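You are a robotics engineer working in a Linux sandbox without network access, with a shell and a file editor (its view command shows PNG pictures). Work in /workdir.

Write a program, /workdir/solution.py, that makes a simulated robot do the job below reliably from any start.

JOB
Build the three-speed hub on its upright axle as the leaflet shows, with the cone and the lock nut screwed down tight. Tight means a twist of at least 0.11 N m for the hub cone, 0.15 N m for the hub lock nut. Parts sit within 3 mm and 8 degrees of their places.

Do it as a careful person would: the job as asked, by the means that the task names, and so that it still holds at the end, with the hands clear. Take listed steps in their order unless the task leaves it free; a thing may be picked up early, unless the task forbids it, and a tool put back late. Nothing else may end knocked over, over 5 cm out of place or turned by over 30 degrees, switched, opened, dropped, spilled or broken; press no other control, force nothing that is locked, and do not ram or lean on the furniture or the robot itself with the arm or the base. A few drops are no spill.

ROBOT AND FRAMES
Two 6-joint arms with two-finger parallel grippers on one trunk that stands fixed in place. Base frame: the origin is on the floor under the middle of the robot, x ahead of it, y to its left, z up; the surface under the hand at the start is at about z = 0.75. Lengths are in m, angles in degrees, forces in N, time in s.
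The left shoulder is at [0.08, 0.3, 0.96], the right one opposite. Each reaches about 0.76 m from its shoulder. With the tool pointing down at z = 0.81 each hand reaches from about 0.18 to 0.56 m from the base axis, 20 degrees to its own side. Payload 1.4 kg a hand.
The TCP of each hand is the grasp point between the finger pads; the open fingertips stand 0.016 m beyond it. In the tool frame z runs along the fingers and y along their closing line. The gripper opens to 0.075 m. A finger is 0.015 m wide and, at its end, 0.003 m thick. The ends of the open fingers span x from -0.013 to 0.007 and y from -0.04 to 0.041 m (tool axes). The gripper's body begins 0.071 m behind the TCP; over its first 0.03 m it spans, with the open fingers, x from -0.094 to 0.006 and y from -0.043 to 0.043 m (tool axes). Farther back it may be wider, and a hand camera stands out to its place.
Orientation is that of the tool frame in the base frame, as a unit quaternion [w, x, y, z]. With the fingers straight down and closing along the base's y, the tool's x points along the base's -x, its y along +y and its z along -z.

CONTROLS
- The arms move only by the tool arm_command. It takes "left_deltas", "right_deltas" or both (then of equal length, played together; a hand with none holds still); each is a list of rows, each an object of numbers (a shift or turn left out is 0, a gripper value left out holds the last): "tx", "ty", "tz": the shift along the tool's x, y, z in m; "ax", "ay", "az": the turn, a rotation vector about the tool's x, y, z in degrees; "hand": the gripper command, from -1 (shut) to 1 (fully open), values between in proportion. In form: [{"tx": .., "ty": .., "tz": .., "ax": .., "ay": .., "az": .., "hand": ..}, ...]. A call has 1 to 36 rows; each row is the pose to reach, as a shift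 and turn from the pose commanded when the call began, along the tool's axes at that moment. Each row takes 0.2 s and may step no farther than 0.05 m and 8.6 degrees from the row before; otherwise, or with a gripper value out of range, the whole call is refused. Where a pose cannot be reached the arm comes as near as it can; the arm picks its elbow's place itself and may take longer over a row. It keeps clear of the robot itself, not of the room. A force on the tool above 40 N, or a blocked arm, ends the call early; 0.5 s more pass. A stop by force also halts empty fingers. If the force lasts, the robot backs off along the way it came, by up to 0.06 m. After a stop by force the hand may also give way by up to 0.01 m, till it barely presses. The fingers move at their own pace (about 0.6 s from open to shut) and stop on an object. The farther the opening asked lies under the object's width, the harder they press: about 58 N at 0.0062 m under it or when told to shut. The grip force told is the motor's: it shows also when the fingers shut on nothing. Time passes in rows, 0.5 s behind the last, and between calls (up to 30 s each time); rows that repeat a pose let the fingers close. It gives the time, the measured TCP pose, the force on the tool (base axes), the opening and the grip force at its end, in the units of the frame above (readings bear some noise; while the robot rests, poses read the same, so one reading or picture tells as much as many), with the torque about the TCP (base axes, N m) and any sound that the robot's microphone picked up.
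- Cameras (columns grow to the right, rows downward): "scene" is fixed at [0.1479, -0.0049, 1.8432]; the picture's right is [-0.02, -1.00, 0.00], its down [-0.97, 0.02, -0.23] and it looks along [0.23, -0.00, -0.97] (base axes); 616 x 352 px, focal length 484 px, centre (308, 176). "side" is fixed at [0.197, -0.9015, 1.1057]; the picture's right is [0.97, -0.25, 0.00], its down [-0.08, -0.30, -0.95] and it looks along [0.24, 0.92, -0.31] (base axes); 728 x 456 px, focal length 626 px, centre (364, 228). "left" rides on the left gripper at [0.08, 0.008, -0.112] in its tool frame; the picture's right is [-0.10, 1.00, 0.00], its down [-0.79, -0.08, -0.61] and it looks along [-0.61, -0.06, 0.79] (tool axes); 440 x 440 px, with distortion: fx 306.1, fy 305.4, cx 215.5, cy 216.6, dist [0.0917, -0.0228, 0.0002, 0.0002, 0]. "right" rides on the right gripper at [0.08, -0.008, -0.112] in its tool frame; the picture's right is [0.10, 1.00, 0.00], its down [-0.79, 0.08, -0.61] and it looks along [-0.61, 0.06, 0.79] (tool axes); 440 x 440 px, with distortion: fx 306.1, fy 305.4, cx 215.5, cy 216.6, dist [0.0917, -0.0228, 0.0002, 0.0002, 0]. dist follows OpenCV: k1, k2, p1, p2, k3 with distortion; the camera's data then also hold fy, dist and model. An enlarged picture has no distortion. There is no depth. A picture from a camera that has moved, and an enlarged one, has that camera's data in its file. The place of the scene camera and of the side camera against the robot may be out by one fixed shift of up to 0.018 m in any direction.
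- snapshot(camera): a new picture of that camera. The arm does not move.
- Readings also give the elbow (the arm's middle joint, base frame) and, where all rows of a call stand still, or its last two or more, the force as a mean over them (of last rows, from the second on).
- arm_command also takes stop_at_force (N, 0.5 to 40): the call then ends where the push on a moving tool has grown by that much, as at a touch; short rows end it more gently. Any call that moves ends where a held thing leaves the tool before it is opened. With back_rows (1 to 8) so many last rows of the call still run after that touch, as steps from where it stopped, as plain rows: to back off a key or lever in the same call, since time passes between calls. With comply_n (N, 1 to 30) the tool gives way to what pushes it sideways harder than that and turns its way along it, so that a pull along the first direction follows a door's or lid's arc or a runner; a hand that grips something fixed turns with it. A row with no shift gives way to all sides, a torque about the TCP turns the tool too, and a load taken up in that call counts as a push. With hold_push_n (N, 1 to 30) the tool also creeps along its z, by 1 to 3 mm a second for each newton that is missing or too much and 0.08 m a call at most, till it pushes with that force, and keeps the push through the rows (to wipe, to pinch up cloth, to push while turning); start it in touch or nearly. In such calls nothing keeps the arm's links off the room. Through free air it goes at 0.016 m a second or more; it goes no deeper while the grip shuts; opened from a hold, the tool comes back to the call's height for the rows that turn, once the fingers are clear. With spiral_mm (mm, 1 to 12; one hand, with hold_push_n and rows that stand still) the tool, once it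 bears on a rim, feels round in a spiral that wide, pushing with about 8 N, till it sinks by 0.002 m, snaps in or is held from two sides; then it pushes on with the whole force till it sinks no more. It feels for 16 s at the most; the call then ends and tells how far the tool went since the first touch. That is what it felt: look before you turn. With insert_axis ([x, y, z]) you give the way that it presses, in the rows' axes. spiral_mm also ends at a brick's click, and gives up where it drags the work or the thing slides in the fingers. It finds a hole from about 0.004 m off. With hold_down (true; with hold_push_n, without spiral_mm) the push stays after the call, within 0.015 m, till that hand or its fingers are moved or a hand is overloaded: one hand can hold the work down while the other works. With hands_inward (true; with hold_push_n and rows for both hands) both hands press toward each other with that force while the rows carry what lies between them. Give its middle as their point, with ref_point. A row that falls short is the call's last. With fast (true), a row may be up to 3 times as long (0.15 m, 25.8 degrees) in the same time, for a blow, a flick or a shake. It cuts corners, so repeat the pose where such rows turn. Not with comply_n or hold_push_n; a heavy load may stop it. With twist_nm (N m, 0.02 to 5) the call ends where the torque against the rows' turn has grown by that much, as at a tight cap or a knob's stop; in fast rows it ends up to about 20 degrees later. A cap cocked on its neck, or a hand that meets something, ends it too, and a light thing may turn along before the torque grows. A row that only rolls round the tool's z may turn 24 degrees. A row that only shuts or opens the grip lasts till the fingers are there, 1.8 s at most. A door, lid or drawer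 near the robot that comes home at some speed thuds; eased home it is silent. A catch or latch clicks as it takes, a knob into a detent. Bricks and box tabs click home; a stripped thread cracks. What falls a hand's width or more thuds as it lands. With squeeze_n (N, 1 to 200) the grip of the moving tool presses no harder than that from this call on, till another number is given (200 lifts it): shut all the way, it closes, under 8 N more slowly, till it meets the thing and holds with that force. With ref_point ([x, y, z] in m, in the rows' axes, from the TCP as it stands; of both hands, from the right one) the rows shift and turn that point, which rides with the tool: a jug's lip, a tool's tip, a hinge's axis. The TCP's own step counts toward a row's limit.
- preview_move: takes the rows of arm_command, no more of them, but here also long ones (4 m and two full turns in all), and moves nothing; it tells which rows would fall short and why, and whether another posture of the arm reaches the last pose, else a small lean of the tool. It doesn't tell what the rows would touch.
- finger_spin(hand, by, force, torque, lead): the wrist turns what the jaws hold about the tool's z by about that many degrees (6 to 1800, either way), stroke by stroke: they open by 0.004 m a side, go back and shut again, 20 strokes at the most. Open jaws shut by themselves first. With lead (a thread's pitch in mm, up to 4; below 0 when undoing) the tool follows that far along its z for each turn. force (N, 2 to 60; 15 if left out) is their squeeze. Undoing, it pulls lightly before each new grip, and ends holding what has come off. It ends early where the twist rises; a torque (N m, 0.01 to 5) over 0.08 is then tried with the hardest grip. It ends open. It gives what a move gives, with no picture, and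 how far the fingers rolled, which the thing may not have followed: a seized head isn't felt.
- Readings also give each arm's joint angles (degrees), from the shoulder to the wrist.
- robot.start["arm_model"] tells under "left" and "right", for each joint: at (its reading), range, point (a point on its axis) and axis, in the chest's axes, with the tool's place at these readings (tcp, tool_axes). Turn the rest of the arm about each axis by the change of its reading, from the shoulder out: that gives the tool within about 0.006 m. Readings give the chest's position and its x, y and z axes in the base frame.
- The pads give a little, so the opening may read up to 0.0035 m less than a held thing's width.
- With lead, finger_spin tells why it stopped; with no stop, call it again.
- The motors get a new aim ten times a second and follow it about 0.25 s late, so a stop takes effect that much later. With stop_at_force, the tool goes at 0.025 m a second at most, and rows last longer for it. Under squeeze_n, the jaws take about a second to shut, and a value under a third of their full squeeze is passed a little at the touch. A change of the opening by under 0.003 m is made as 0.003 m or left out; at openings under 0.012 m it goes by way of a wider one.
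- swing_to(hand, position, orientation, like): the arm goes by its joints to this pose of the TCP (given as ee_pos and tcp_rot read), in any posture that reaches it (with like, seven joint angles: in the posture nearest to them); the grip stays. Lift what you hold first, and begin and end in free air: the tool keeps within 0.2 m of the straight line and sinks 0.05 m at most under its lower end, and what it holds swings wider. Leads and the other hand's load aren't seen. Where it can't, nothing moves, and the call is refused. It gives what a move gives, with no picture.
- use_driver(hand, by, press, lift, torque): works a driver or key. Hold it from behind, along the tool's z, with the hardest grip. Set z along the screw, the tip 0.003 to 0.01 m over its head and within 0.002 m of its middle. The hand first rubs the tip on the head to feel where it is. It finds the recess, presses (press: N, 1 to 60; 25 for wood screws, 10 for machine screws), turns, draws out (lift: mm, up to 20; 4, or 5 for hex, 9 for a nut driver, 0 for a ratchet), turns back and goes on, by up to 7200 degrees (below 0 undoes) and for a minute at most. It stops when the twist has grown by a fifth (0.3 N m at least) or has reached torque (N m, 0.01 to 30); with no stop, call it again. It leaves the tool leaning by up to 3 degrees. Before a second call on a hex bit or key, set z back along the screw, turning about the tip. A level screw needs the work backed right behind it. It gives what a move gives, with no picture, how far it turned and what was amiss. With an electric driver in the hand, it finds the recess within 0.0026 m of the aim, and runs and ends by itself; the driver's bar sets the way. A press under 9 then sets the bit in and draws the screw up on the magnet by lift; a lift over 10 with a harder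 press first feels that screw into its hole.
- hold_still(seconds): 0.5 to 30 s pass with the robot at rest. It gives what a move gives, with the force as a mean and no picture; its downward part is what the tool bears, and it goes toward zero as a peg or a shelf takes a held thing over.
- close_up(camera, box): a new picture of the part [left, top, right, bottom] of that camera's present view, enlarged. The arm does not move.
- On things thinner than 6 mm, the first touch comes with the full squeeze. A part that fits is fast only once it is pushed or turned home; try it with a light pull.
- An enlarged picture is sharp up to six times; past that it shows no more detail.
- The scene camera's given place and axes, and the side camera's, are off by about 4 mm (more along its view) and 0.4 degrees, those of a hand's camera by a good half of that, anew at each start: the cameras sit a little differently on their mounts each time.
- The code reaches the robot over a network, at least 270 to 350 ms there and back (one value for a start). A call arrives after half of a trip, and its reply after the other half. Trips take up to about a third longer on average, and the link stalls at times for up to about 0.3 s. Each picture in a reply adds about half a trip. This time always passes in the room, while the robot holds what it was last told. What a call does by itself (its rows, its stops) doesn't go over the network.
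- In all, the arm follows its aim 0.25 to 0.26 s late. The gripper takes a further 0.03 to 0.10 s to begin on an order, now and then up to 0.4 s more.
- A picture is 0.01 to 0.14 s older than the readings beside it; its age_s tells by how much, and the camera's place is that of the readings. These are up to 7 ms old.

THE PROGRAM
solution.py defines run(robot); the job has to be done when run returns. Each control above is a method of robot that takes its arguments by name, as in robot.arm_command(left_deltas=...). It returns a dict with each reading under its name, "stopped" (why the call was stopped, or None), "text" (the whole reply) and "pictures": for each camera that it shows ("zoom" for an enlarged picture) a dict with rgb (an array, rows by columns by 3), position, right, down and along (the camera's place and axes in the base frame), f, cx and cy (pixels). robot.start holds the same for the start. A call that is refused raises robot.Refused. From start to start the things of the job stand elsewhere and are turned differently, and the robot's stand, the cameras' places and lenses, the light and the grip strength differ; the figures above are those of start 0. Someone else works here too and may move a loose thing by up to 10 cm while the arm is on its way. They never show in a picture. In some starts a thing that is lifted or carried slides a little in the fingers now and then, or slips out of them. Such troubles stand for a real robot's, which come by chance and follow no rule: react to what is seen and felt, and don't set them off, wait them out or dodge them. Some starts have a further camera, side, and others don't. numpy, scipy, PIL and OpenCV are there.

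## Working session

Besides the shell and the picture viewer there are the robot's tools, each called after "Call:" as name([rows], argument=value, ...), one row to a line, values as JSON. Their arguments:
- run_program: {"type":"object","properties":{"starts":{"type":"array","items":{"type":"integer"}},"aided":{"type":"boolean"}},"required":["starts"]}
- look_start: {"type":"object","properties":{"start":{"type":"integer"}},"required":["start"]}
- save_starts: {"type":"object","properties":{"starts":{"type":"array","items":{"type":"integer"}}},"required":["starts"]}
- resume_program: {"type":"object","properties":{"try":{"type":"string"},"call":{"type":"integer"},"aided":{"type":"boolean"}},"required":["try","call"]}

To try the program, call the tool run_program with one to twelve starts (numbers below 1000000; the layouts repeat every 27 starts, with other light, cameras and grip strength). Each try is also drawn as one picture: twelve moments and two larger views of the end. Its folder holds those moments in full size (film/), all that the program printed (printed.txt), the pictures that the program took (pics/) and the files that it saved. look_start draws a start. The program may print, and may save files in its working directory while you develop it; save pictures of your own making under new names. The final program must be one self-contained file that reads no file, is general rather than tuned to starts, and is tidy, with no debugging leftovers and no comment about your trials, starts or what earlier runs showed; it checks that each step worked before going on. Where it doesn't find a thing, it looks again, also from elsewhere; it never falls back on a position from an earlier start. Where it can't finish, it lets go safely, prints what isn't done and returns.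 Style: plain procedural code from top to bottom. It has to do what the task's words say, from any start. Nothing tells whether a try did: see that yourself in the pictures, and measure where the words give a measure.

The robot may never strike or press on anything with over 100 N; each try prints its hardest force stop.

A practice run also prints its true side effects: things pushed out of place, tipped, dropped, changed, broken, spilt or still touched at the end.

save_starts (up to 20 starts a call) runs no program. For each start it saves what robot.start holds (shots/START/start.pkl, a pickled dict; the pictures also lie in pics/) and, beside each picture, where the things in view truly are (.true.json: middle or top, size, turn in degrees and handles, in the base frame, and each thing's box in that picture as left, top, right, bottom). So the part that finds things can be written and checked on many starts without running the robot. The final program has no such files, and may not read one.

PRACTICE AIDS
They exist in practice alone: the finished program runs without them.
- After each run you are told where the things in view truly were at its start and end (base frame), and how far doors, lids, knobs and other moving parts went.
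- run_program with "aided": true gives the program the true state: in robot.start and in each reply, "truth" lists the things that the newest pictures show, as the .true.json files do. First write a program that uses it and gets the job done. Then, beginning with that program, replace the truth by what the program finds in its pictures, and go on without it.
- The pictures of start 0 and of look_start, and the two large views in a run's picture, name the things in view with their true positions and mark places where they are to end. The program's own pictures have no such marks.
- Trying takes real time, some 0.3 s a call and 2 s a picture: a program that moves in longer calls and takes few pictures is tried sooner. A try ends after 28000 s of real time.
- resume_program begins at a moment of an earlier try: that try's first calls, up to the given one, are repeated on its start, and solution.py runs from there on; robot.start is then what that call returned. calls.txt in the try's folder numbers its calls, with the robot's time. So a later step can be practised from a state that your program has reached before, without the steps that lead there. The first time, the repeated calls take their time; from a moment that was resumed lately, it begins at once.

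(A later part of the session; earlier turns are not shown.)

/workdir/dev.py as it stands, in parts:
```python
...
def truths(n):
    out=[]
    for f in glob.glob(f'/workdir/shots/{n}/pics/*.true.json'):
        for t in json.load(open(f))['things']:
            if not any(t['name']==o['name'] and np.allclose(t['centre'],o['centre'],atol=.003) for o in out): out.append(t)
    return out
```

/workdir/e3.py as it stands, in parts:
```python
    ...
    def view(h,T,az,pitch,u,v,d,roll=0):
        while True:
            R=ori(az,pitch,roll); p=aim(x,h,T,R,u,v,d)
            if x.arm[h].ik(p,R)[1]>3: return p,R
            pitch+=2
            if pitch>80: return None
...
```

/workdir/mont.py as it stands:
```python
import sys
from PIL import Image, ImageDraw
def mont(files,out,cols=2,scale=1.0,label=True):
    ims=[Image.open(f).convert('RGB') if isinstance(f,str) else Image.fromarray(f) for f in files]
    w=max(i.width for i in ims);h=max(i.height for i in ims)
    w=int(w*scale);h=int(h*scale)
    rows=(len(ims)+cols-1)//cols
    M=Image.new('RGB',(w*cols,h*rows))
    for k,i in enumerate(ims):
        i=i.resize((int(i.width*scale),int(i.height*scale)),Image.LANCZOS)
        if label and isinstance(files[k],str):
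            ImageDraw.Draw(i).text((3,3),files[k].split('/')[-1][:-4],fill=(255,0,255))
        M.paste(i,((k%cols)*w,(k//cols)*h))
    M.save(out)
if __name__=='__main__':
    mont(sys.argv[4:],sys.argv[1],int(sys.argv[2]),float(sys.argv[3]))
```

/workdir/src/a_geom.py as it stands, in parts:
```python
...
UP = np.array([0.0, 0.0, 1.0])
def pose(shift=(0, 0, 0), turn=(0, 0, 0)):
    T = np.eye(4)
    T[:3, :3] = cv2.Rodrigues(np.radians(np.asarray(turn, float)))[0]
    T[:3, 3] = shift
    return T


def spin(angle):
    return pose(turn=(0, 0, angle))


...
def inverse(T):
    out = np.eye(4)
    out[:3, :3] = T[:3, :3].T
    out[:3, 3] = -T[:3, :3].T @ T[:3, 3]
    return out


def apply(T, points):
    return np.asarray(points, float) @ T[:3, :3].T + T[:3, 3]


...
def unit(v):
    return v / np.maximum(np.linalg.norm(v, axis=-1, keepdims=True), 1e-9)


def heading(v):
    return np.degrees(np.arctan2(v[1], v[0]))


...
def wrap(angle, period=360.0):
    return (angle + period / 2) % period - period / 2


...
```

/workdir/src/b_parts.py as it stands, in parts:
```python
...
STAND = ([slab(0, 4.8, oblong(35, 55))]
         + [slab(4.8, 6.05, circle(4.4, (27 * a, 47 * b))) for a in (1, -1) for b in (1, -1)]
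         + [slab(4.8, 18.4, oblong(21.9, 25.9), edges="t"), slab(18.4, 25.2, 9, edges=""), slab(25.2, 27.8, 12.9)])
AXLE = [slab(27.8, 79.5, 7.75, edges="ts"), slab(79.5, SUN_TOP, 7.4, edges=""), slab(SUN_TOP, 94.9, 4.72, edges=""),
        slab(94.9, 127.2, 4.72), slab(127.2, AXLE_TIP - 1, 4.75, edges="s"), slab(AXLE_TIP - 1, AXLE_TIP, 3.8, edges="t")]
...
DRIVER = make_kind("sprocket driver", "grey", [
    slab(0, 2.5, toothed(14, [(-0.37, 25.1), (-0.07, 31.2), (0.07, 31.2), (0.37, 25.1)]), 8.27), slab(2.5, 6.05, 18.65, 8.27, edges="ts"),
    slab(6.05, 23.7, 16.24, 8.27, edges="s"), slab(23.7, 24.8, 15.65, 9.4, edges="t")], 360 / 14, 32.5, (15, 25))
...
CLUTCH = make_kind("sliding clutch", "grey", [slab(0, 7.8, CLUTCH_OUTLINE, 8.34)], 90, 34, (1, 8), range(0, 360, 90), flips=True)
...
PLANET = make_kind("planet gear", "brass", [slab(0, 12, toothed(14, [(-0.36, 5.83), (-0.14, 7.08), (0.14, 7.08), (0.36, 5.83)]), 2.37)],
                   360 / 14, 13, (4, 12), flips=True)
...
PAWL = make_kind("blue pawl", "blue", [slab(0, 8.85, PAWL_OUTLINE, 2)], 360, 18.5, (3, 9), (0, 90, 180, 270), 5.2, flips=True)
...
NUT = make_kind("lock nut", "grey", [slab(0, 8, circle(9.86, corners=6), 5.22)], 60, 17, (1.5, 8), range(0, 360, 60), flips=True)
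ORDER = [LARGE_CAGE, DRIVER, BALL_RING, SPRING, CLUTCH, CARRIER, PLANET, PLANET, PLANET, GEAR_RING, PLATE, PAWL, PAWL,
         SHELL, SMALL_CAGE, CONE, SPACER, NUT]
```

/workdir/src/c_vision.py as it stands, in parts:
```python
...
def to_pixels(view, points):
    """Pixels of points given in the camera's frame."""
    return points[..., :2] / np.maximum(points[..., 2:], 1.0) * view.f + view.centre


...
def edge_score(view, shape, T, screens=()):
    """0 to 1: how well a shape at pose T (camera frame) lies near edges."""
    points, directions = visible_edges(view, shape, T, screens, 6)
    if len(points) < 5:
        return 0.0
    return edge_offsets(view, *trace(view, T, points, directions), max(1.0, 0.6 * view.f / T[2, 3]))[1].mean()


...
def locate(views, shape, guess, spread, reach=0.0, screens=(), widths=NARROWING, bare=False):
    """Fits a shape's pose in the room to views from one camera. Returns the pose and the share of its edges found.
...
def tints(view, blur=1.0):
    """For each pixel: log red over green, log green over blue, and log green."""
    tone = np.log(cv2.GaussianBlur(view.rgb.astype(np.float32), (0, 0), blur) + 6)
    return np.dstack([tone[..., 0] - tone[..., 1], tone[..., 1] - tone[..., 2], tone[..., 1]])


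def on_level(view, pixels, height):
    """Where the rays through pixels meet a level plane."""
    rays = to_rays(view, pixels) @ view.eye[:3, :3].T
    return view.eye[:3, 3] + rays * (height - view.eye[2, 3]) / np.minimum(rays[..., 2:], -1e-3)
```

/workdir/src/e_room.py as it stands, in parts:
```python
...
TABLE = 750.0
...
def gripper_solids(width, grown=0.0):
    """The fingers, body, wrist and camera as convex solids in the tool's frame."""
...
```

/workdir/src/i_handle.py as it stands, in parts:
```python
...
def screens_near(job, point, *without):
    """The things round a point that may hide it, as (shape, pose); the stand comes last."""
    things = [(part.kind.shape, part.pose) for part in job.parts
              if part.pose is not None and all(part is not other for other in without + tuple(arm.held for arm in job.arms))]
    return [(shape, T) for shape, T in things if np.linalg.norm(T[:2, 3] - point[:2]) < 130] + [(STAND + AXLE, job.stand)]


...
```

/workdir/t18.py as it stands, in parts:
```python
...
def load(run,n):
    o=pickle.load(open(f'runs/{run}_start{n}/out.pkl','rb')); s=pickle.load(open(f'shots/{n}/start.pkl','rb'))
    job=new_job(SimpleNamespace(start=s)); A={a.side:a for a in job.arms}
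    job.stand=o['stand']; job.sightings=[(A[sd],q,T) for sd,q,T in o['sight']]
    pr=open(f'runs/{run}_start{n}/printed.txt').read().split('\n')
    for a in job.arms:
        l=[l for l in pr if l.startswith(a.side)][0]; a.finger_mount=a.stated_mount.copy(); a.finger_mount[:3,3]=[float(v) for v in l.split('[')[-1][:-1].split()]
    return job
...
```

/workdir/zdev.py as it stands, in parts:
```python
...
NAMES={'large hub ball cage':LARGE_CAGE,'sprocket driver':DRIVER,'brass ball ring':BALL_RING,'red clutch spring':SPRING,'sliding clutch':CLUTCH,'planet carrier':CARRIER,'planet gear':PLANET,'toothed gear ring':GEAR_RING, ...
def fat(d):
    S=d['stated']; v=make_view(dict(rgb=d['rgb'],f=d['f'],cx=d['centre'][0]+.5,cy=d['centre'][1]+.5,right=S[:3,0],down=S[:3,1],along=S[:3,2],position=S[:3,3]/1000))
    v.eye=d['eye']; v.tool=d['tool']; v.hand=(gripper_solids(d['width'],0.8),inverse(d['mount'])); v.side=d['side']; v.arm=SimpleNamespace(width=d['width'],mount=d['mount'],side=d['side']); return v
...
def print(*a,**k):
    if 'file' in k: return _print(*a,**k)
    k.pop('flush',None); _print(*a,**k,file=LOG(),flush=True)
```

```bash
cd /workdir; tail -50 runs/022_start0/calls.txt | cut -c1-200; cat runs/022_start0/printed.txt | head; grep -rhi "crack\|thud\|click" runs/*/log.txt runs/*/printed.txt | cut -c1-200 | sort | uniq -c | sort -rn | head
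```

```text
1360 2127.0 s close_up
1361 2130.0 s arm_command
1362 2131.1 s arm_command
1363 2133.1 s arm_command
1364 2134.4 s arm_command
1365 2135.9 s arm_command
1366 2136.2 s close_up
1367 2138.1 s arm_command
1368 2139.5 s arm_command
1369 2142.5 s arm_command
1370 2143.9 s arm_command
1371 2144.3 s close_up
1372 2145.8 s arm_command
1373 2147.3 s arm_command
1374 2152.1 s arm_command
1375 2154.1 s arm_command
1376 2154.4 s close_up
1377 2157.6 s arm_command
1378 2158.6 s arm_command
1379 2160.1 s arm_command
1380 2163.3 s arm_command
1381 2164.8 s arm_command
1382 2166.0 s arm_command
1383 2169.5 s arm_command
1384 2170.5 s swing_to
1385 2173.0 s arm_command
1386 2177.9 s arm_command
1387 2178.3 s close_up
1388 2179.9 s arm_command
1389 2181.2 s arm_command
1390 2181.5 s close_up
1391 2183.1 s arm_command
1392 2184.5 s arm_command
1393 2186.4 s arm_command
1394 2187.8 s arm_command
1395 2188.2 s close_up
1396 2190.1 s arm_command
1397 2191.1 s arm_command
1398 2192.6 s arm_command
1399 2196.2 s arm_command
1400 2197.6 s arm_command
1401 2198.0 s close_up
1402 2200.8 s arm_command
1403 2201.8 s arm_command
1404 2203.3 s arm_command
1405 2205.3 s arm_command
1406 2206.8 s arm_command
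1407 2208.0 s arm_command
1408 2211.9 s arm_command
1409 2212.9 s swing_to
```

```bash
cd /workdir; cat > t35.py <<'E'
from dev import *
exec(open('zdev.py').read().split('_LOG=[]')[0])
for n in range(27):
    T=truths(n); odd=[t for t in T if t['name'] not in NAMES]
    print(n,len(T)-len(odd),[(t['name'],(np.array(t['centre'])*1000).round().tolist(),(np.array(t['size'])*1000).round().tolist() if 'size' in t else None) for t in odd])
E
python3 t35.py | cut -c1-220; python3 mont.py tmp/m.png 4 0.6 $(for n in 0 1 2 3 4 5 6 7 8 9 10 11; do echo shots/$n/pics/000_scene.png; done)
```

```text
0 16 []
1 16 []
2 16 []
3 16 []
4 16 []
5 16 []
6 16 []
7 16 []
8 16 []
9 16 []
10 16 []
11 16 []
12 15 [('hub leaflet', [745.0, 80.0, 883.0], [420.0, 193.0, 265.0])]
13 16 []
14 16 []
15 16 []
16 16 []
17 16 []
18 16 []
19 16 []
20 16 []
21 16 []
22 16 []
23 15 [('stabiliser nut', [95.0, -470.0, 754.0], [17.0, 20.0, 8.0])]
24 16 []
25 16 []
26 16 []
```

View /workdir/tmp/m.png

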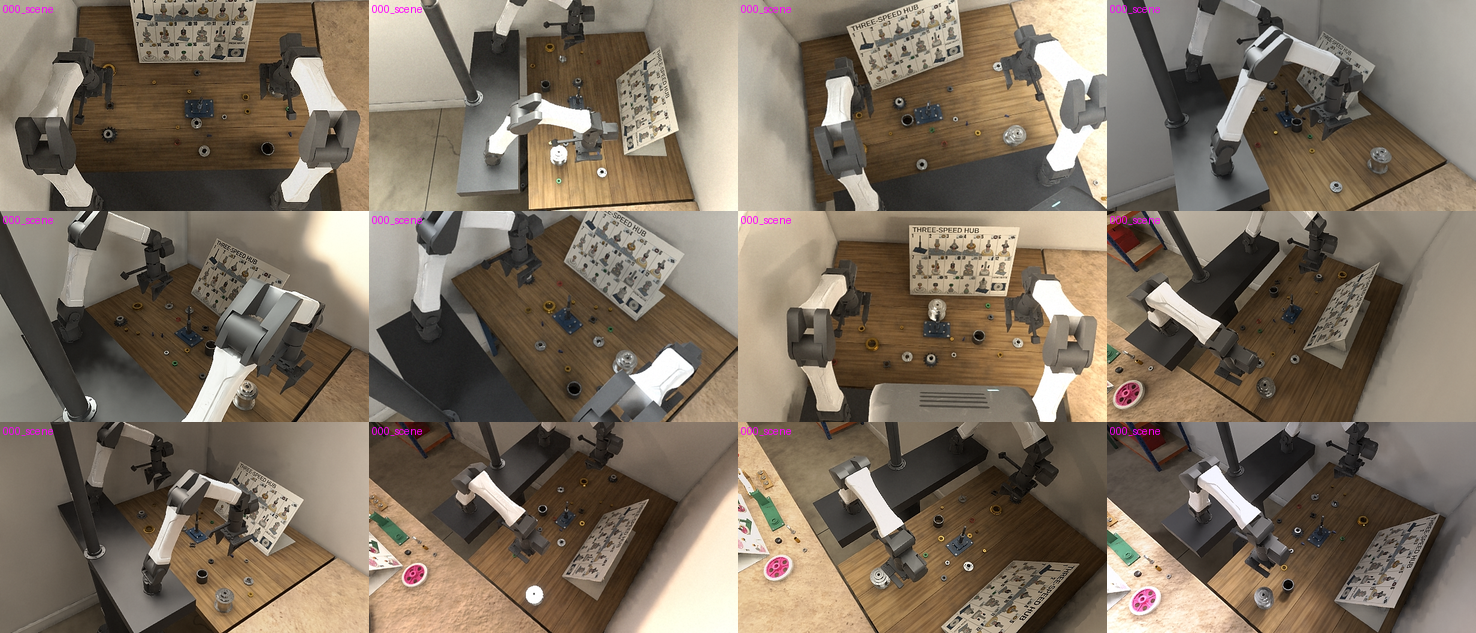

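```bash
cd /workdir; cat > t35.py <<'E'
from dev import *
exec(open('zdev.py').read().split('_LOG=[]')[0])
D=pickle.load(open('runs/010_start1/out.pkl','rb'))
mont([v['rgb'] for v in D['survey']],'tmp/m.png',6,0.6)
print(len(D['spots']))
mont([z['rgb'] for _,_,z in D['spots']],'tmp/m2.png',10,0.33)
E
python3 t35.py
```

```text
31
```

View /workdir/tmp/m.png

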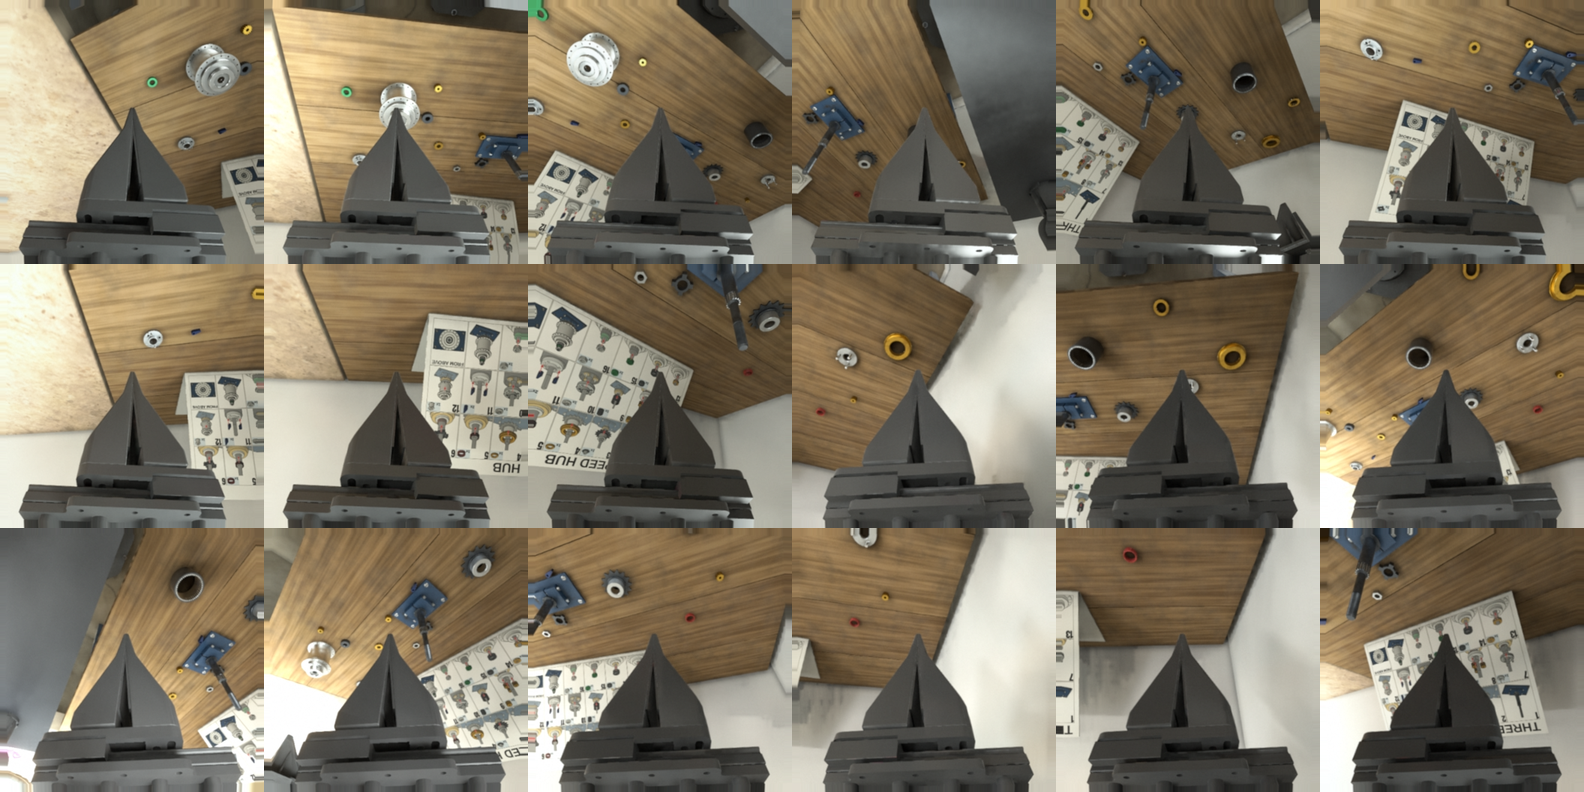

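View /workdir/tmp/m2.png

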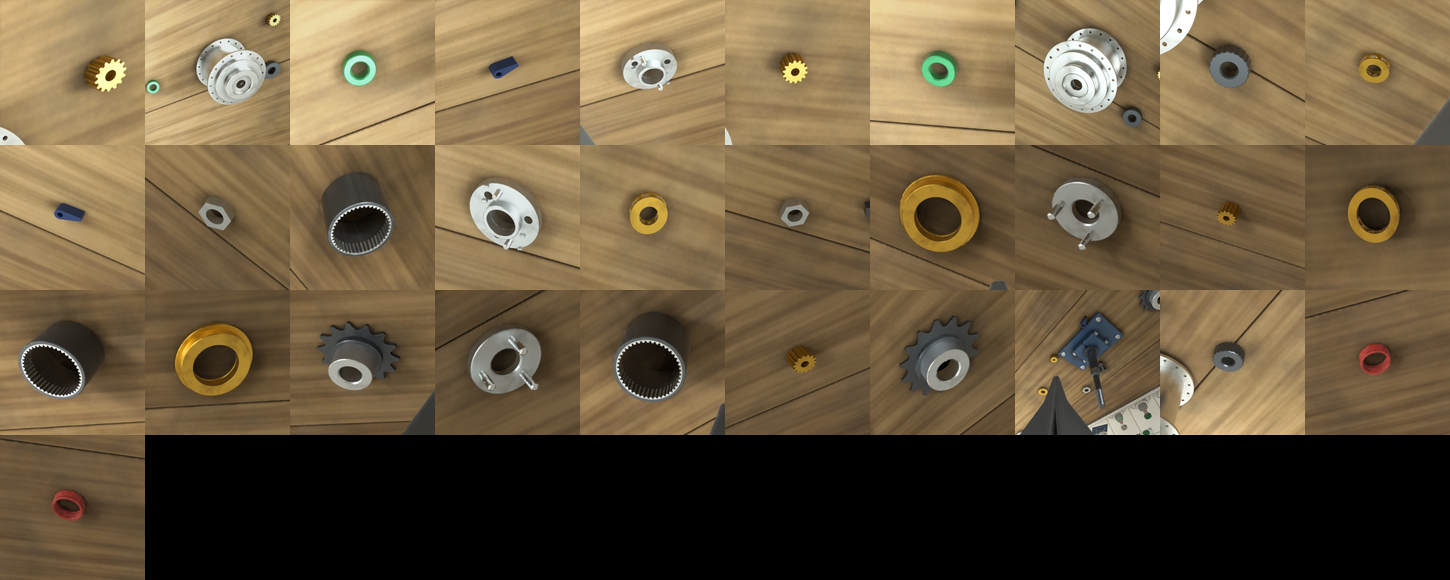

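```bash
cd /workdir; cat > src/g_search.py <<'E'
# ---------------------------------------------------------------- telling parts from the wood

WOOD = np.array([0.20, 0.32], np.float32)


def against_wood(view):
    """Each pixel's tint less that of the wood round it, and how far apart the two are."""
    tint = (tints(view)[..., :2] - view.arm.grey).astype(np.float32)
    coarse = cv2.resize(tint, (55, 55), interpolation=cv2.INTER_AREA)
    wood = np.broadcast_to(WOOD, coarse.shape)
    for blur, within in ((25, 0.18), (8, 0.12), (5, 0.1)):
        like = (np.linalg.norm((coarse - wood) * (1.5, 1), axis=2, keepdims=True) < within).astype(np.float32)
        wood = (cv2.GaussianBlur(coarse * like, (0, 0), blur) + 0.01 * wood) / (cv2.GaussianBlur(like, (0, 0), blur)[..., None] + 0.01)
    tint = tint - cv2.resize(wood, tint.shape[1::-1])
    return tint, np.linalg.norm(tint * (1.5, 1), axis=2)


def silhouette(view, shape, T, shrink=1):
    """The pixels that a shape or a tuple of convex solids covers at pose T (camera frame)."""
    mask = np.zeros((view.rgb.shape[0] // shrink, view.rgb.shape[1] // shrink), np.uint8)

    def pixels(points):
        return (((to_pixels(view, apply(T, points)) + 0.5) / shrink - 0.5).clip(-3000, 3000) * 8).round().astype(np.int32)

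    for piece in shape:
        if isinstance(shape, tuple):
            cv2.fillConvexPoly(mask, cv2.convexHull(pixels(piece.corners)), 1, shift=3)
        else:
            for z in np.linspace(piece["low"], piece["high"], 2 + int((piece["high"] - piece["low"]) / 1.5)):
                cv2.fillPoly(mask, [pixels(np.c_[loop, np.full(len(loop), z)]) for loop in piece["loops"]], 1, shift=3)
    return mask


def grown(mask, radius):
    return cv2.dilate(mask.astype(np.uint8), cv2.getStructuringElement(cv2.MORPH_ELLIPSE, (2 * int(radius) + 1,) * 2))
E
cat > t35.py <<'E'
from dev import *
exec(open('zdev.py').read().split('_LOG=[]')[0])
rows={}
for n in (0,1,3):
    D=pickle.load(open(f'runs/010_start{n}/out.pkl','rb')); T=truths(n)
    for _,P,z in D['spots']:
        v=fat(z); v.arm.grey=D['grey'][v.side]
        t=min(T,key=lambda t:np.linalg.norm(np.multiply(t['centre'],1000)[:2]-P[:2]))
        if np.linalg.norm(np.multiply(t['centre'],1000)[:2]-P[:2])>35: continue
        k=NAMES[t['name']]; G=pose((*np.multiply(t['centre'][:2],1000),750),(0,0,t['yaw']+{PAWL.name:97,NUT.name:-20,DRIVER.name:-12.4,PLANET.name:8.7}.get(k.name,0)))@pose((-k.middle,0,0))
        S,f=locate([v],k.shape,G,(6,6,1,.3,.3,5),6,bare=True)
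        m=cv2.erode(silhouette(v,k.shape,inverse(v.eye)@S),np.ones((5,5)))>0
        ti,d=against_wood(v)
        rows.setdefault(k.name,[]).append('%.2f|%.2f|%.2f,%.2f'%(f,(d[m]>0.15).mean(),*np.median(ti[m],0)))
for k,r in rows.items(): print(k[:14].ljust(14),' '.join(r))
for n in range(27):
    T=[t for t in truths(n) if t['name'] in NAMES]; c=np.array([t['centre'] for t in T])*1000
E
python3 t35.py
```

```text
blue pawl      0.82|0.99|-0.39,-0.72 0.86|1.00|-0.36,-0.70 0.87|1.00|-0.35,-0.65 0.88|1.00|-0.36,-0.66 0.26|0.89|-0.28,-0.66 0.86|1.00|-0.29,-0.67 0.15|0.00|0.00,-0.01 0.91|1.00|-0.38,-0.72 0.90|1.00|-0.31,-0.67 0.89|1.00|-0.32,-0.66 0.81|1.00|-0.34,-0.64
small ball cag 0.77|0.94|0.03,0.59 0.80|0.95|0.03,0.60 0.77|0.93|0.04,0.58 0.80|0.96|0.02,0.54 0.10|0.24|0.00,-0.00 0.82|0.95|0.03,0.55
large ball cag 0.77|0.92|0.03,0.58 0.79|0.93|0.03,0.58 0.78|0.98|0.05,0.61 0.80|0.94|0.06,0.58 0.83|0.95|0.05,0.56
green spacer   0.76|1.00|-0.91,0.12 0.79|1.00|-0.90,0.12 0.15|0.63|-0.36,-0.00 0.75|1.00|-0.84,0.07 0.10|0.28|-0.00,0.00 0.80|1.00|-0.91,0.13
hub shell      0.68|0.82|-0.20,-0.28 0.70|0.95|-0.20,-0.28 0.70|0.96|-0.18,-0.30 0.74|0.99|-0.19,-0.31
gear ring      0.67|0.62|-0.12,-0.21 0.64|0.66|-0.15,-0.24 0.67|0.90|-0.15,-0.27 0.70|0.70|-0.08,-0.16 0.67|0.57|-0.07,-0.14
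planet carrier 0.67|0.99|-0.22,-0.32 0.72|0.99|-0.21,-0.30 0.24|0.85|-0.20,-0.29 0.64|0.96|-0.20,-0.30 0.74|0.98|-0.19,-0.28 0.71|0.86|-0.21,-0.30
red spring     0.74|1.00|0.70,-0.22 0.77|1.00|0.68,-0.22 0.75|1.00|0.65,-0.20 0.68|1.00|0.63,-0.20 0.73|1.00|0.65,-0.21 0.77|1.00|0.61,-0.22
planet gear    0.65|1.00|0.13,0.71 0.64|1.00|0.10,0.65 0.61|1.00|0.11,0.67 0.67|1.00|0.12,0.73 0.68|0.99|-0.09,0.07 0.62|1.00|-0.10,0.28 0.33|0.87|0.06,0.57 0.60|1.00|0.15,0.78 0.68|1.00|0.11,0.61 0.63|1.00|0.02,0.55 0.64|1.00|0.18,0.77 0.30|0.86|0.07,0.57 0.58|1.00|0.15,0.78 0.59|1.00|0.16,0.80
pawl plate     0.19|0.83|-0.19,-0.29 0.69|0.91|-0.19,-0.30 0.15|0.73|-0.17,-0.27
brass ball rin 0.70|1.00|0.04,0.59 0.72|1.00|0.04,0.58 0.81|1.00|0.05,0.57 0.74|1.00|0.00,0.55
sprocket drive 0.65|0.98|-0.20,-0.30 0.60|0.95|-0.21,-0.32 0.67|0.94|-0.21,-0.32 0.67|0.94|-0.21,-0.33
sliding clutch 0.78|0.99|-0.18,-0.31 0.75|0.92|-0.21,-0.32
```

```bash
cd /workdir; cat >> src/g_search.py <<'E'


def colour_map(tint, apart, colour):
    """For each pixel: 1 if it has a part's colour, 0 if it is wood, a little for any other colour."""
    middle, least, most = COLOURS[colour]
    alike = (tint @ unit(np.array(middle)) > 0.8 * np.linalg.norm(tint, axis=2)) & (apart > least) & (apart < most)
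    return np.clip((apart - 0.08) / 0.1, 0, 1) * np.where(alike, 1.0, 0.25)


def known_pixels(job, view, margin):
    """The pixels that show the gripper, the stand, the leaflet or a part already found, widened by margin millimetres."""
    back, size = inverse(view.eye), np.array(view.rgb.shape[1::-1])
    mask = silhouette(view, gripper_solids(view.arm.width, 2.5)[:-1], inverse(view.arm.mount))
    for shape, T in [(STAND + AXLE, job.stand), (job.leaflet, np.eye(4))] + [(part.kind.shape, part.pose) for part in job.parts]:
        depth = max((back @ T)[2, 3], 200) if isinstance(shape, list) else 400
        if isinstance(shape, tuple) or (np.abs(to_pixels(view, (back @ T)[:3, 3]) - size / 2) < size / 2 + 170 * view.f / depth).all():
            mask |= grown(silhouette(view, shape, back @ T), 1 + margin * view.f / depth)
    return mask > 0


def slide(view, kind, at, maps):
    """Slides a kind's silhouette over the picture. Returns how well it fills a patch of its colour, and the pose there."""
    like, odd, free = maps
    T = inverse(view.eye) @ at
    inside = silhouette(view, kind.shape, T, 4)
    ring = grown(inside, 2 + view.f / T[2, 3]) - grown(inside, 1)
    if not inside.any():
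        return 0.0, at
    x, y, w, h = cv2.boundingRect(ring | inside)

    def total(image, mask):
        return cv2.filter2D(image, -1, mask[y:y + h, x:x + w].astype(np.float32), borderType=cv2.BORDER_CONSTANT)

    seen = total(free, inside)
    fill = total(like * free, inside) / np.maximum(seen, 0.75 * inside.sum()) - total(odd * free, ring) / np.maximum(total(free, ring), 1)
    row, column = np.unravel_index(fill.argmax(), fill.shape)
    shift = 4 * np.array([column - x - w // 2, row - y - h // 2])
    return fill.max(), pose(on_level(view, to_pixels(view, T[:3, 3]) + shift, TABLE) - at[:3, 3]) @ at


def fit_lying(job, view, kind, at):
    """Fits a part that lies near a pose, whichever way it is turned. Returns its pose and the share of its edges found."""
    screens, spread = screens_near(job, at[:3, 3]), (3, 3, 1, 0.3, 0.3, 5 if kind.period else 0.01)
    fits = [locate([view], kind.shape, at, spread, 3, screens)]
    if kind.period:
        back, middle = inverse(view.eye), pose((kind.middle, 0, 0))
        turned = [fits[0][0] @ middle @ spin(turn) @ inverse(middle) for turn in np.arange(7.5, kind.period - 3, 7.5)]
        turned.sort(key=lambda T: -edge_score(view, kind.shape, back @ T))
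        fits += [locate([view], kind.shape, T, spread, 2, screens) for T in turned[:1 + int(kind.period // 120)]]
    T, found = max(fits, key=lambda fit: fit[1])
    return pose((*T[:2, 3], TABLE), (0, 0, heading(T[:, 0]))), found


def identify(job, view):
    """The best match between a kind of part and something unknown in an enlarged picture, as a part with its score."""
    tint, apart = against_wood(view)
    free, odd = (cv2.resize(image.astype(np.float32), None, fx=0.25, fy=0.25, interpolation=cv2.INTER_AREA)
                 for image in (~known_pixels(job, view, 1.5), apart > 0.16))
    likes = {colour: cv2.resize(colour_map(tint, apart, colour).astype(np.float32), free.shape[::-1], interpolation=cv2.INTER_AREA)
             for colour in COLOURS}
    guesses = []
    for kind in KINDS:
        middle = on_level(view, np.array(view.rgb.shape[1::-1]) / 2, TABLE + kind.height / 2) * (1, 1, 0) + UP * TABLE
        poses = [pose(middle, (0, 0, yaw)) @ pose((-kind.middle, 0, 0)) for yaw in (range(0, kind.period, 15) if kind in (PAWL, CLUTCH) else [0])]
        guesses.append((*max((slide(view, kind, T, (likes[kind.colour], odd, free)) for T in poses), key=lambda guess: guess[0]), kind))
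    parts = []
    for fill, at, kind in sorted(guesses, key=lambda guess: -guess[0])[:4]:
        if fill > 0.2:
            T, found = fit_lying(job, view, kind, at)
            parts.append(SimpleNamespace(kind=kind, pose=T, score=found * (0.5 + 0.5 * fill), fitted=False, base=None, seat=None, fill=fill, found=found))
    note("identify", view, sorted(parts, key=lambda part: -part.score))
    return max(parts, key=lambda part: part.score, default=None)
E
python3 - <<'E'
s=open('/workdir/src/g_search.py').read()
s=s.replace('''WOOD = np.array([0.20, 0.32], np.float32)
''','''WOOD = np.array([0.20, 0.32], np.float32)
# For each colour: its tint against the wood, and the least and the most that it stands out.
COLOURS = {"brass": ((0.08, 0.6), 0, 2), "grey": ((-0.2, -0.3), 0, 0.7), "blue": ((-0.34, -0.68), 0.55, 2),
           "green": ((-0.9, 0.1), 0.4, 3), "red": ((0.66, -0.2), 0.3, 3)}
KINDS = list({kind.name: kind for kind in ORDER}.values())
''')
open('/workdir/src/g_search.py','w').write(s)
E
cat > t36.py <<'E'
from dev import *
exec(open('zdev.py').read().split('_LOG=[]')[0])
def note(tag,view,parts): print('   ',' | '.join('%s %.2f (%.2f %.2f)'%(p.kind.name[-10:],p.score,p.fill,p.found) for p in parts),end='')
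for n in map(int,sys.argv[1:]):
    D=pickle.load(open(f'runs/010_start{n}/out.pkl','rb')); T=truths(n)
    for i,(_,P,z) in enumerate(D['spots']):
        v=fat(z); v.arm.grey=D['grey'][v.side]; job=SimpleNamespace(stand=D['stand'],leaflet=(),parts=[],arms=[])
        t0=time.time(); print(i,end=''); p=identify(job,v)
        if p is None: print(); continue
        c=apply(p.pose,(p.kind.middle,0,0))[:2]; t=min(T,key=lambda t:np.linalg.norm(np.multiply(t['centre'],1000)[:2]-c)); d=np.linalg.norm(np.multiply(t['centre'],1000)[:2]-c)
        print(' =>',('ok' if NAMES[t['name']] is p.kind else 'WRONG') if d<15 else '?', '%.1f'%d if d<15 else '', '%.0f'%wrap(heading(p.pose[:,0])-t['yaw'],p.kind.period) if p.kind.period and d<15 else '','%.1fs'%(time.time()-t0))
E
python3 t36.py 1
```

```text
0Traceback (most recent call last):
  File "/workdir/t36.py", line 8, in <module>
    t0=time.time(); print(i,end=''); p=identify(job,v)
                                       ~~~~~~~~^^^^^^^
  File "/workdir/src/g_search.py", line 110, in identify
    note("identify", view, sorted(parts, key=lambda part: -part.score))
    ^^^^
NameError: name 'note' is not defined. Did you mean: 'None'?
```

```bash
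cd /workdir; sed -i "1s/.*/exec(open('dev.py').read())/" t36.py; python3 t36.py 1 0 | cut -c1-175
```

```text
0    lanet gear 0.55 (0.59 0.69) |  ball cage 0.07 (0.25 0.11) | lock nut 0.04 (0.21 0.07) => ok 11.4 8 0.7s
1    hub shell 0.66 (0.88 0.70) | een spacer 0.64 (0.66 0.77) | hub cone 0.42 (0.53 0.55) | lock nut 0.24 (0.60 0.30) => ok 11.2  0.4s
2    een spacer 0.70 (0.81 0.77) | lock nut 0.25 (0.37 0.37) |  ball cage 0.19 (0.21 0.32) | hub cone 0.13 (0.24 0.21) => ok 10.5  0.6s
3    blue pawl 0.79 (0.83 0.86) | lock nut 0.12 (0.26 0.20) => ok 10.4 98 0.6s
4    pawl plate 0.61 (0.83 0.66) | et carrier 0.31 (0.76 0.35) | ing clutch 0.23 (0.56 0.29) | lock nut 0.17 (0.53 0.22) => ok 12.8 -0 1.1s
5    lanet gear 0.57 (0.78 0.64) |  ball cage 0.10 (0.37 0.14) => ok 8.2 9 0.5s
6    een spacer 0.71 (0.91 0.74) | lock nut 0.22 (0.22 0.37) |  ball cage 0.19 (0.21 0.31) => ok 7.3  0.5s
7    hub shell 0.74 (0.98 0.75) | hub cone 0.53 (0.61 0.67) | lock nut 0.27 (0.92 0.28) | ket driver 0.07 (0.40 0.10) => ok 8.0  0.5s
8    hub cone 0.51 (0.75 0.58) | lock nut 0.20 (0.68 0.24) | ing clutch 0.16 (0.55 0.21) | pawl plate 0.06 (0.40 0.09) => ?   1.0s
9     ball cage 0.73 (0.88 0.77) |  ball cage 0.22 (0.59 0.28) | een spacer 0.16 (0.22 0.26) | lanet gear 0.12 (0.62 0.15) => ok 7.5  0.5s
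10    blue pawl 0.82 (0.85 0.88) | lock nut 0.14 (0.26 0.22) => ok 6.4 98 0.6s
11    lock nut 0.73 (0.82 0.80) | hub cone 0.12 (0.45 0.17) | ing clutch 0.10 (0.30 0.15) => ?   0.5s
12    gear ring 0.61 (0.81 0.68) | lock nut 0.15 (0.58 0.19) | et carrier 0.11 (0.55 0.15) | pawl plate 0.10 (0.69 0.11) => ok 3.4  1.1s
13    pawl plate 0.65 (0.89 0.69) | et carrier 0.29 (0.82 0.32) | lock nut 0.10 (0.51 0.14) | ket driver 0.06 (0.50 0.08) => ok 9.2 -0 1.8s
14     ball cage 0.77 (0.92 0.81) |  ball cage 0.18 (0.52 0.24) | een spacer 0.14 (0.22 0.24) | lanet gear 0.09 (0.40 0.13) => ok 7.9  0.6s
15    lock nut 0.74 (0.85 0.80) | hub cone 0.13 (0.49 0.17) | ing clutch 0.10 (0.33 0.15) | pawl plate 0.05 (0.21 0.08) => ?   1.6s
16     ball ring 0.70 (0.98 0.71) | lanet gear 0.16 (0.53 0.21) |  ball cage 0.11 (0.38 0.16) |  ball cage 0.07 (0.25 0.11) => ok 8.1  0.6s
17    et carrier 0.56 (0.79 0.63) | pawl plate 0.29 (0.80 0.32) | lock nut 0.14 (0.52 0.19) | ket driver 0.07 (0.49 0.09) => ok 9.7 -1 1.6s
18    lanet gear 0.53 (0.92 0.55) |  ball cage 0.14 (0.56 0.18) |  ball cage 0.10 (0.35 0.15) => ok 12.4 8 0.5s
19     ball cage 0.76 (0.94 0.78) |  ball cage 0.17 (0.43 0.23) | lanet gear 0.07 (0.31 0.11) => ok 5.6  0.6s
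20    gear ring 0.57 (0.68 0.68) | lock nut 0.14 (0.51 0.18) | et carrier 0.12 (0.62 0.15) | pawl plate 0.11 (0.70 0.13) => ok 7.3  1.1s
21     ball ring 0.71 (0.98 0.72) | lanet gear 0.15 (0.53 0.20) |  ball cage 0.10 (0.42 0.15) |  ball cage 0.07 (0.26 0.12) => ok 3.4  0.5s
22    ket driver 0.62 (0.91 0.65) | gear ring 0.10 (0.58 0.12) | et carrier 0.09 (0.48 0.12) | pawl plate 0.09 (0.49 0.12) => ok 7.3 12 1.4s
23    et carrier 0.59 (0.84 0.64) | pawl plate 0.30 (0.83 0.33) | lock nut 0.11 (0.44 0.15) | ket driver 0.07 (0.50 0.09) => ok 5.3 -1 1.8s
24    gear ring 0.53 (0.59 0.67) | pawl plate 0.10 (0.42 0.13) | hub cone 0.07 (0.55 0.09) | lock nut 0.07 (0.61 0.08) => ok 5.9  1.0s
25    lanet gear 0.58 (0.94 0.60) |  ball cage 0.14 (0.57 0.18) |  ball cage 0.10 (0.34 0.14) => ok 6.2 8 0.4s
26    ket driver 0.56 (0.89 0.60) | pawl plate 0.08 (0.43 0.11) | gear ring 0.06 (0.43 0.08) | hub cone 0.04 (0.43 0.06) => ok 5.1 12 1.0s
27    lanet gear 0.28 (0.79 0.31) | et carrier 0.19 (0.78 0.21) | pawl plate 0.15 (0.76 0.17) | ket driver 0.15 (0.82 0.16) => ok 5.7 12 0.8s
28    hub cone 0.65 (0.92 0.68) | lock nut 0.18 (0.69 0.21) | ing clutch 0.16 (0.70 0.19) | pawl plate 0.11 (0.50 0.15) => ?   0.8s
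29    red spring 0.73 (0.94 0.75) |  ball cage 0.31 (0.21 0.51) => ok 6.3  0.3s
30    red spring 0.69 (0.94 0.71) |  ball cage 0.31 (0.22 0.51) | een spacer 0.21 (0.21 0.36) => ok 10.0  0.4s
0    blue pawl 0.71 (0.71 0.83) => ok 6.6 97 0.4s
1     ball cage 0.73 (0.90 0.77) |  ball cage 0.22 (0.52 0.29) | een spacer 0.17 (0.23 0.27) | lanet gear 0.10 (0.54 0.13) => ok 7.3  0.6s
2     ball cage 0.71 (0.85 0.76) |  ball cage 0.25 (0.61 0.31) | hub cone 0.23 (0.21 0.38) | lanet gear 0.18 (0.71 0.21) => ok 7.3  0.5s
3    een spacer 0.73 (0.92 0.76) | pawl plate 0.15 (0.46 0.20) | hub cone 0.08 (0.45 0.11) | lock nut 0.07 (0.51 0.10) => ok 6.3  0.8s
4    een spacer 0.70 (0.93 0.72) | hub shell 0.61 (0.79 0.68) | gear ring 0.20 (0.56 0.26) | lock nut 0.13 (0.58 0.16) => ok 7.1  0.4s
5    gear ring 0.55 (0.56 0.70) | lock nut 0.14 (0.31 0.21) | ket driver 0.11 (0.37 0.16) | hub cone 0.09 (0.29 0.15) => ok 1.1  0.6s
6    gear ring 0.56 (0.61 0.69) | lock nut 0.12 (0.28 0.19) | ket driver 0.09 (0.33 0.13) | hub shell 0.07 (0.29 0.11) => ok 1.1  0.8s
7    blue pawl 0.75 (0.72 0.87) | lock nut 0.10 (0.25 0.16) => ok 1.4 98 0.6s
8    blue pawl 0.80 (0.81 0.88) | pawl plate 0.59 (0.58 0.75) | ing clutch 0.15 (0.61 0.18) | hub cone 0.12 (0.62 0.15) => ok 1.3 98 1.0s
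9    een spacer 0.76 (0.92 0.80) | lock nut 0.12 (0.55 0.16) | hub cone 0.12 (0.53 0.15) | ing clutch 0.05 (0.33 0.08) => ok 0.6  0.5s
10    lock nut 0.82 (0.84 0.89) | hub cone 0.13 (0.49 0.17) | ing clutch 0.10 (0.32 0.15) | pawl plate 0.05 (0.21 0.09) => ?   1.2s
11    et carrier 0.64 (0.90 0.67) | pawl plate 0.32 (0.90 0.34) | lock nut 0.12 (0.48 0.16) | ket driver 0.08 (0.52 0.11) => ok 1.1 -0 2.7s
12     ball cage 0.76 (0.92 0.79) |  ball cage 0.65 (0.67 0.77) | een spacer 0.15 (0.22 0.25) | lanet gear 0.09 (0.48 0.12) => ok 1.8  0.6s
13    blue pawl 0.74 (0.68 0.88) | lock nut 0.17 (0.62 0.21) | hub cone 0.16 (0.73 0.18) | ing clutch 0.15 (0.39 0.22) => ok 2.0 98 1.2s
14     ball cage 0.75 (0.89 0.79) |  ball cage 0.69 (0.74 0.80) | hub cone 0.17 (0.20 0.28) | lanet gear 0.14 (0.59 0.17) => ok 2.6  0.6s
15    red spring 0.71 (0.93 0.73) | lanet gear 0.61 (0.90 0.65) |  ball cage 0.19 (0.57 0.24) |  ball cage 0.15 (0.31 0.22) => ok 1.3  0.7s
16    red spring 0.67 (0.87 0.72) | lanet gear 0.61 (0.92 0.64) | lock nut 0.17 (0.46 0.24) |  ball cage 0.14 (0.56 0.18) => ok 1.4  0.6s
17    lock nut 0.75 (0.79 0.84) | hub cone 0.10 (0.44 0.13) | ing clutch 0.06 (0.23 0.10) => ?   0.6s
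18    et carrier 0.70 (0.94 0.72) | pawl plate 0.35 (0.91 0.37) | ket driver 0.10 (0.50 0.14) | lock nut 0.08 (0.38 0.12) => ok 6.0 0 1.7s
19    red spring 0.62 (0.66 0.75) | lanet gear 0.61 (0.93 0.63) | lock nut 0.14 (0.59 0.18) |  ball cage 0.13 (0.52 0.17) => ok 6.9  0.5s
20    red spring 0.75 (0.94 0.77) => ok 4.2  0.3s
21    hub cone 0.62 (0.92 0.65) | lock nut 0.14 (0.59 0.18) | ing clutch 0.13 (0.68 0.16) | ket driver 0.11 (0.61 0.14) => ?   0.6s
22    lanet gear 0.59 (0.92 0.61) |  ball cage 0.10 (0.52 0.14) |  ball cage 0.08 (0.30 0.12) => ok 3.5 9 0.5s
23    hub cone 0.63 (0.91 0.66) | ing clutch 0.15 (0.69 0.18) | lock nut 0.15 (0.64 0.18) | ket driver 0.11 (0.44 0.15) => ?   0.6s
24    hub shell 0.67 (0.91 0.70) | lock nut 0.11 (0.51 0.14) | et carrier 0.08 (0.37 0.12) | hub cone 0.07 (0.44 0.09) => ok 4.5  0.5s
25    
26    
27    lanet gear 0.64 (0.93 0.66) |  ball cage 0.11 (0.61 0.14) |  ball cage 0.09 (0.38 0.14) => ok 0.8 9 0.5s
```

```bash
cd /workdir; for r in 017_start0 017_start27 018_start0 019_start0 020_start0 021_start0; do grep -E " hub |WAY|CHECK" runs/$r/log.txt | awk '/CHECK/{print p2; print p1} {p2=p1; p1=$0}' | cut -c1-120; done 2>/dev/null
```

```text
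112 144 hub large ball cage [-0.91 0.45 29. 0.33 46.91] [-0.36 -0.51 -0.11] [0.73 0.86]
113 144 hub large ball cage [-0.47 -0.18 28.39 0.25 46.91] [0.11 0.14 -0.15] [0.74 0.83]
168 217 hub sprocket driver [0.42 0.46 29.42 0.12 143.11] [-0.22 -0.11 0.12] [0.65 0.84]
169 217 hub sprocket driver [0.17 -0.74 29.52 0.27 142.91] [-0.33 0.22 0.26] [0.65 0.82]
226 288 hub brass ball ring [0.11 -0.66 38.12 0.32 43.33] [0.29 0.29 -0.36] [0.6 0.81]
227 288 hub brass ball ring [-0.26 -0.41 38.48 0.54 43.33] [0.2 -0.36 -0.32] [0.64 0.8]
276 349 hub red spring [1.03 0.56 53.9 1.18 173.38] [-0.04 -0.01 0.03] [0.66 0.81]
277 349 hub red spring [0.32 -0.46 54.77 1.29 173.4] [-0.12 0.06 -0.02] [0.69 0.82]
321 407 hub sliding clutch [0.59 0.01 63.52 0.44 73.48] [-0.24 -0.24 0.23] [0.73 0.79]
322 407 hub sliding clutch [0.65 -0.8 63.35 0.22 73.49] [-0.32 0.26 0.3] [0.7 0.8]
367 473 hub planet carrier [0.35 -0.41 71.48 0.41 -23.14] [0.14 -0.47 -0.33] [0.72 0.81]
368 473 hub planet carrier [-0.2 -0.3 72.01 0.27 -22.73] [0.32 0.2 -0.3] [0.7 0.78]


116 151 hub large ball cage [0.02 -0.67 27.85 0.94 46.26] [-0.19 -0.55 -0.28] [0.74 0.85]
117 151 hub large ball cage [-0.29 -0.12 28.1 0.16 46.26] [0.07 0.03 -0.11] [0.73 0.79]
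175 226 hub sprocket driver [0.66 0.14 29.7 0.03 141.44] [0.03 -0.21 -0.22] [0.67 0.84]
176 226 hub sprocket driver [0.57 -0.7 29.73 0.08 141.34] [-0.09 0.17 0.1] [0.67 0.82]
229 305 hub brass ball ring [-0.16 -0.06 38.24 0.3 44.12] [0.56 0.15 -0.73] [0.6 0.81]
230 305 hub brass ball ring [-0.63 0.58 38.79 0.25 44.12] [0.52 -0.43 -0.54] [0.67 0.82]
295 379 hub red spring [0.14 -0.3 54.84 0.77 173.34] [0.02 -0.29 -0.26] [0.66 0.81]
296 379 hub red spring [0.14 -0.65 54.7 1.46 173.36] [-0.01 0.01 -0.11] [0.79 0.82]
350 447 hub sliding clutch [1.07 0.58 63.16 0.29 73.54] [-0.11 -0.4 -0.12] [0.72 0.78]
351 447 hub sliding clutch [0.74 -0.55 63.46 0.14 73.5] [-0.16 0.2 0.17] [0.75 0.79]
399 515 hub planet carrier [-0.23 0.58 72.06 0.43 -22.98] [0.09 -0.59 -0.3] [0.74 0.84]
400 515 hub planet carrier [-0.45 -0.02 72.15 0.52 -22.55] [0.33 0.28 -0.63] [0.68 0.8]
415 537 hub planet gear [-13.43 -2.37 79.08 0.69 18.88] [0.41 0.09 -0.25] [0.65 0.82]
416 537 hub planet gear [-14.01 -1.92 79.79 0.8 16.74] [0.13 0.16 -0.14] [0.63 0.78]
465 618 hub planet gear [-12.63 6.75 79.12 0.78 68.94] [-0.04 0.45 -0.21] [0.71 0.82]
466 618 hub planet gear [-13.06 6.32 79.72 1.18 70.07] [-0.04 -0.07 0.02] [0.63 0.82]
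529 713 hub planet gear [-12.7 6.97 79.33 0.52 80.82] [-0.33 0.57 -0.1] [0.68 0.81]
530 713 hub planet gear [-12.77 6.5 79.56 0.95 81.21] [-0.21 -0.01 0.17] [0.69 0.82]
576 779 hub gear ring [0.55 0.04 48.98 0.7 -133.24] [0.07 0.66 0.7] [0.72 0.77]
577 779 hub gear ring [0.23 1.32 49.44 0.36 -133.24] [-0.37 -0.06 0.27] [0.73 0.79]
629 855 hub pawl plate [0.77 -0.31 91.66 0.36 -173.6] [-0.07 0.75 -0.11] [0.64 0.76]
630 855 hub pawl plate [0.39 -0.78 91.85 0.26 -173.82] [0.06 -0.09 0.02] [0.62 0.75]
679 921 hub blue pawl [-15.07 -2.33 99.4 1.63 -78.29] [0.33 0.06 -0.11] [0.81 0.73]
680 921 hub blue pawl [-15.07 -2.1 99.56 0.84 -78.8] [0.03 0.04 0.03] [0.76 0.75]
776 1054 hub blue pawl [-12.64 9.49 99.62 0.24 -116.98] [-0.05 0.24 -0.02] [0.8 0.74]
777 1054 hub blue pawl [-12.66 9.34 99.67 0.89 -114.78] [0.06 -0.23 0.11] [0.86 0.78]
829 1120 hub hub shell [-0.41 0.71 42.56 0.33 -112.95] [0.08 -0.11 -0.15] [0.71 0.74]
830 1120 hub hub shell [-0.27 -0.2 42.43 0.31 -112.95] [0.21 0.24 -0.28] [0.68 0.8]
872 1173 hub small ball cage [0.1 0.4 121.9 1.02 97.15] [0.04 0.13 -0.07] [0.59 0.73]
873 1173 hub small ball cage [0.47 0.26 121.55 0.69 97.15] [-0.24 0.04 -0.08] [0.62 0.74]
1045 1557 hub hub cone [-1.48 2.77 128.37 0.75 15.97] [-0.14 -0.06 0.03] [0.59 0.61]
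1051 1574 hub hub cone [-1.55 2.93 128.35 0.76 -133.16] [-0.09 0.24 -0.16] [0.59 0.6]
1099 1645 hub green spacer [-0.12 0.07 140.33 0.47 106.66] [-0.34 -0.45 -0.04] [0.78 0.72]
1100 1645 hub green spacer [-0.07 0.2 140.16 0.73 106.66] [-0.11 -0.06 -0.14] [0.75 0.68]
1247 1903 hub lock nut [0.45 2.77 149.41 0.2 -103.67] [-0.07 -0.25 -0.03] [0.86 0.67]
1252 1913 hub lock nut [0.46 2.74 149.25 0.22 -162.54] [-0.09 0.39 -0.2] [0.86 0.71]
```

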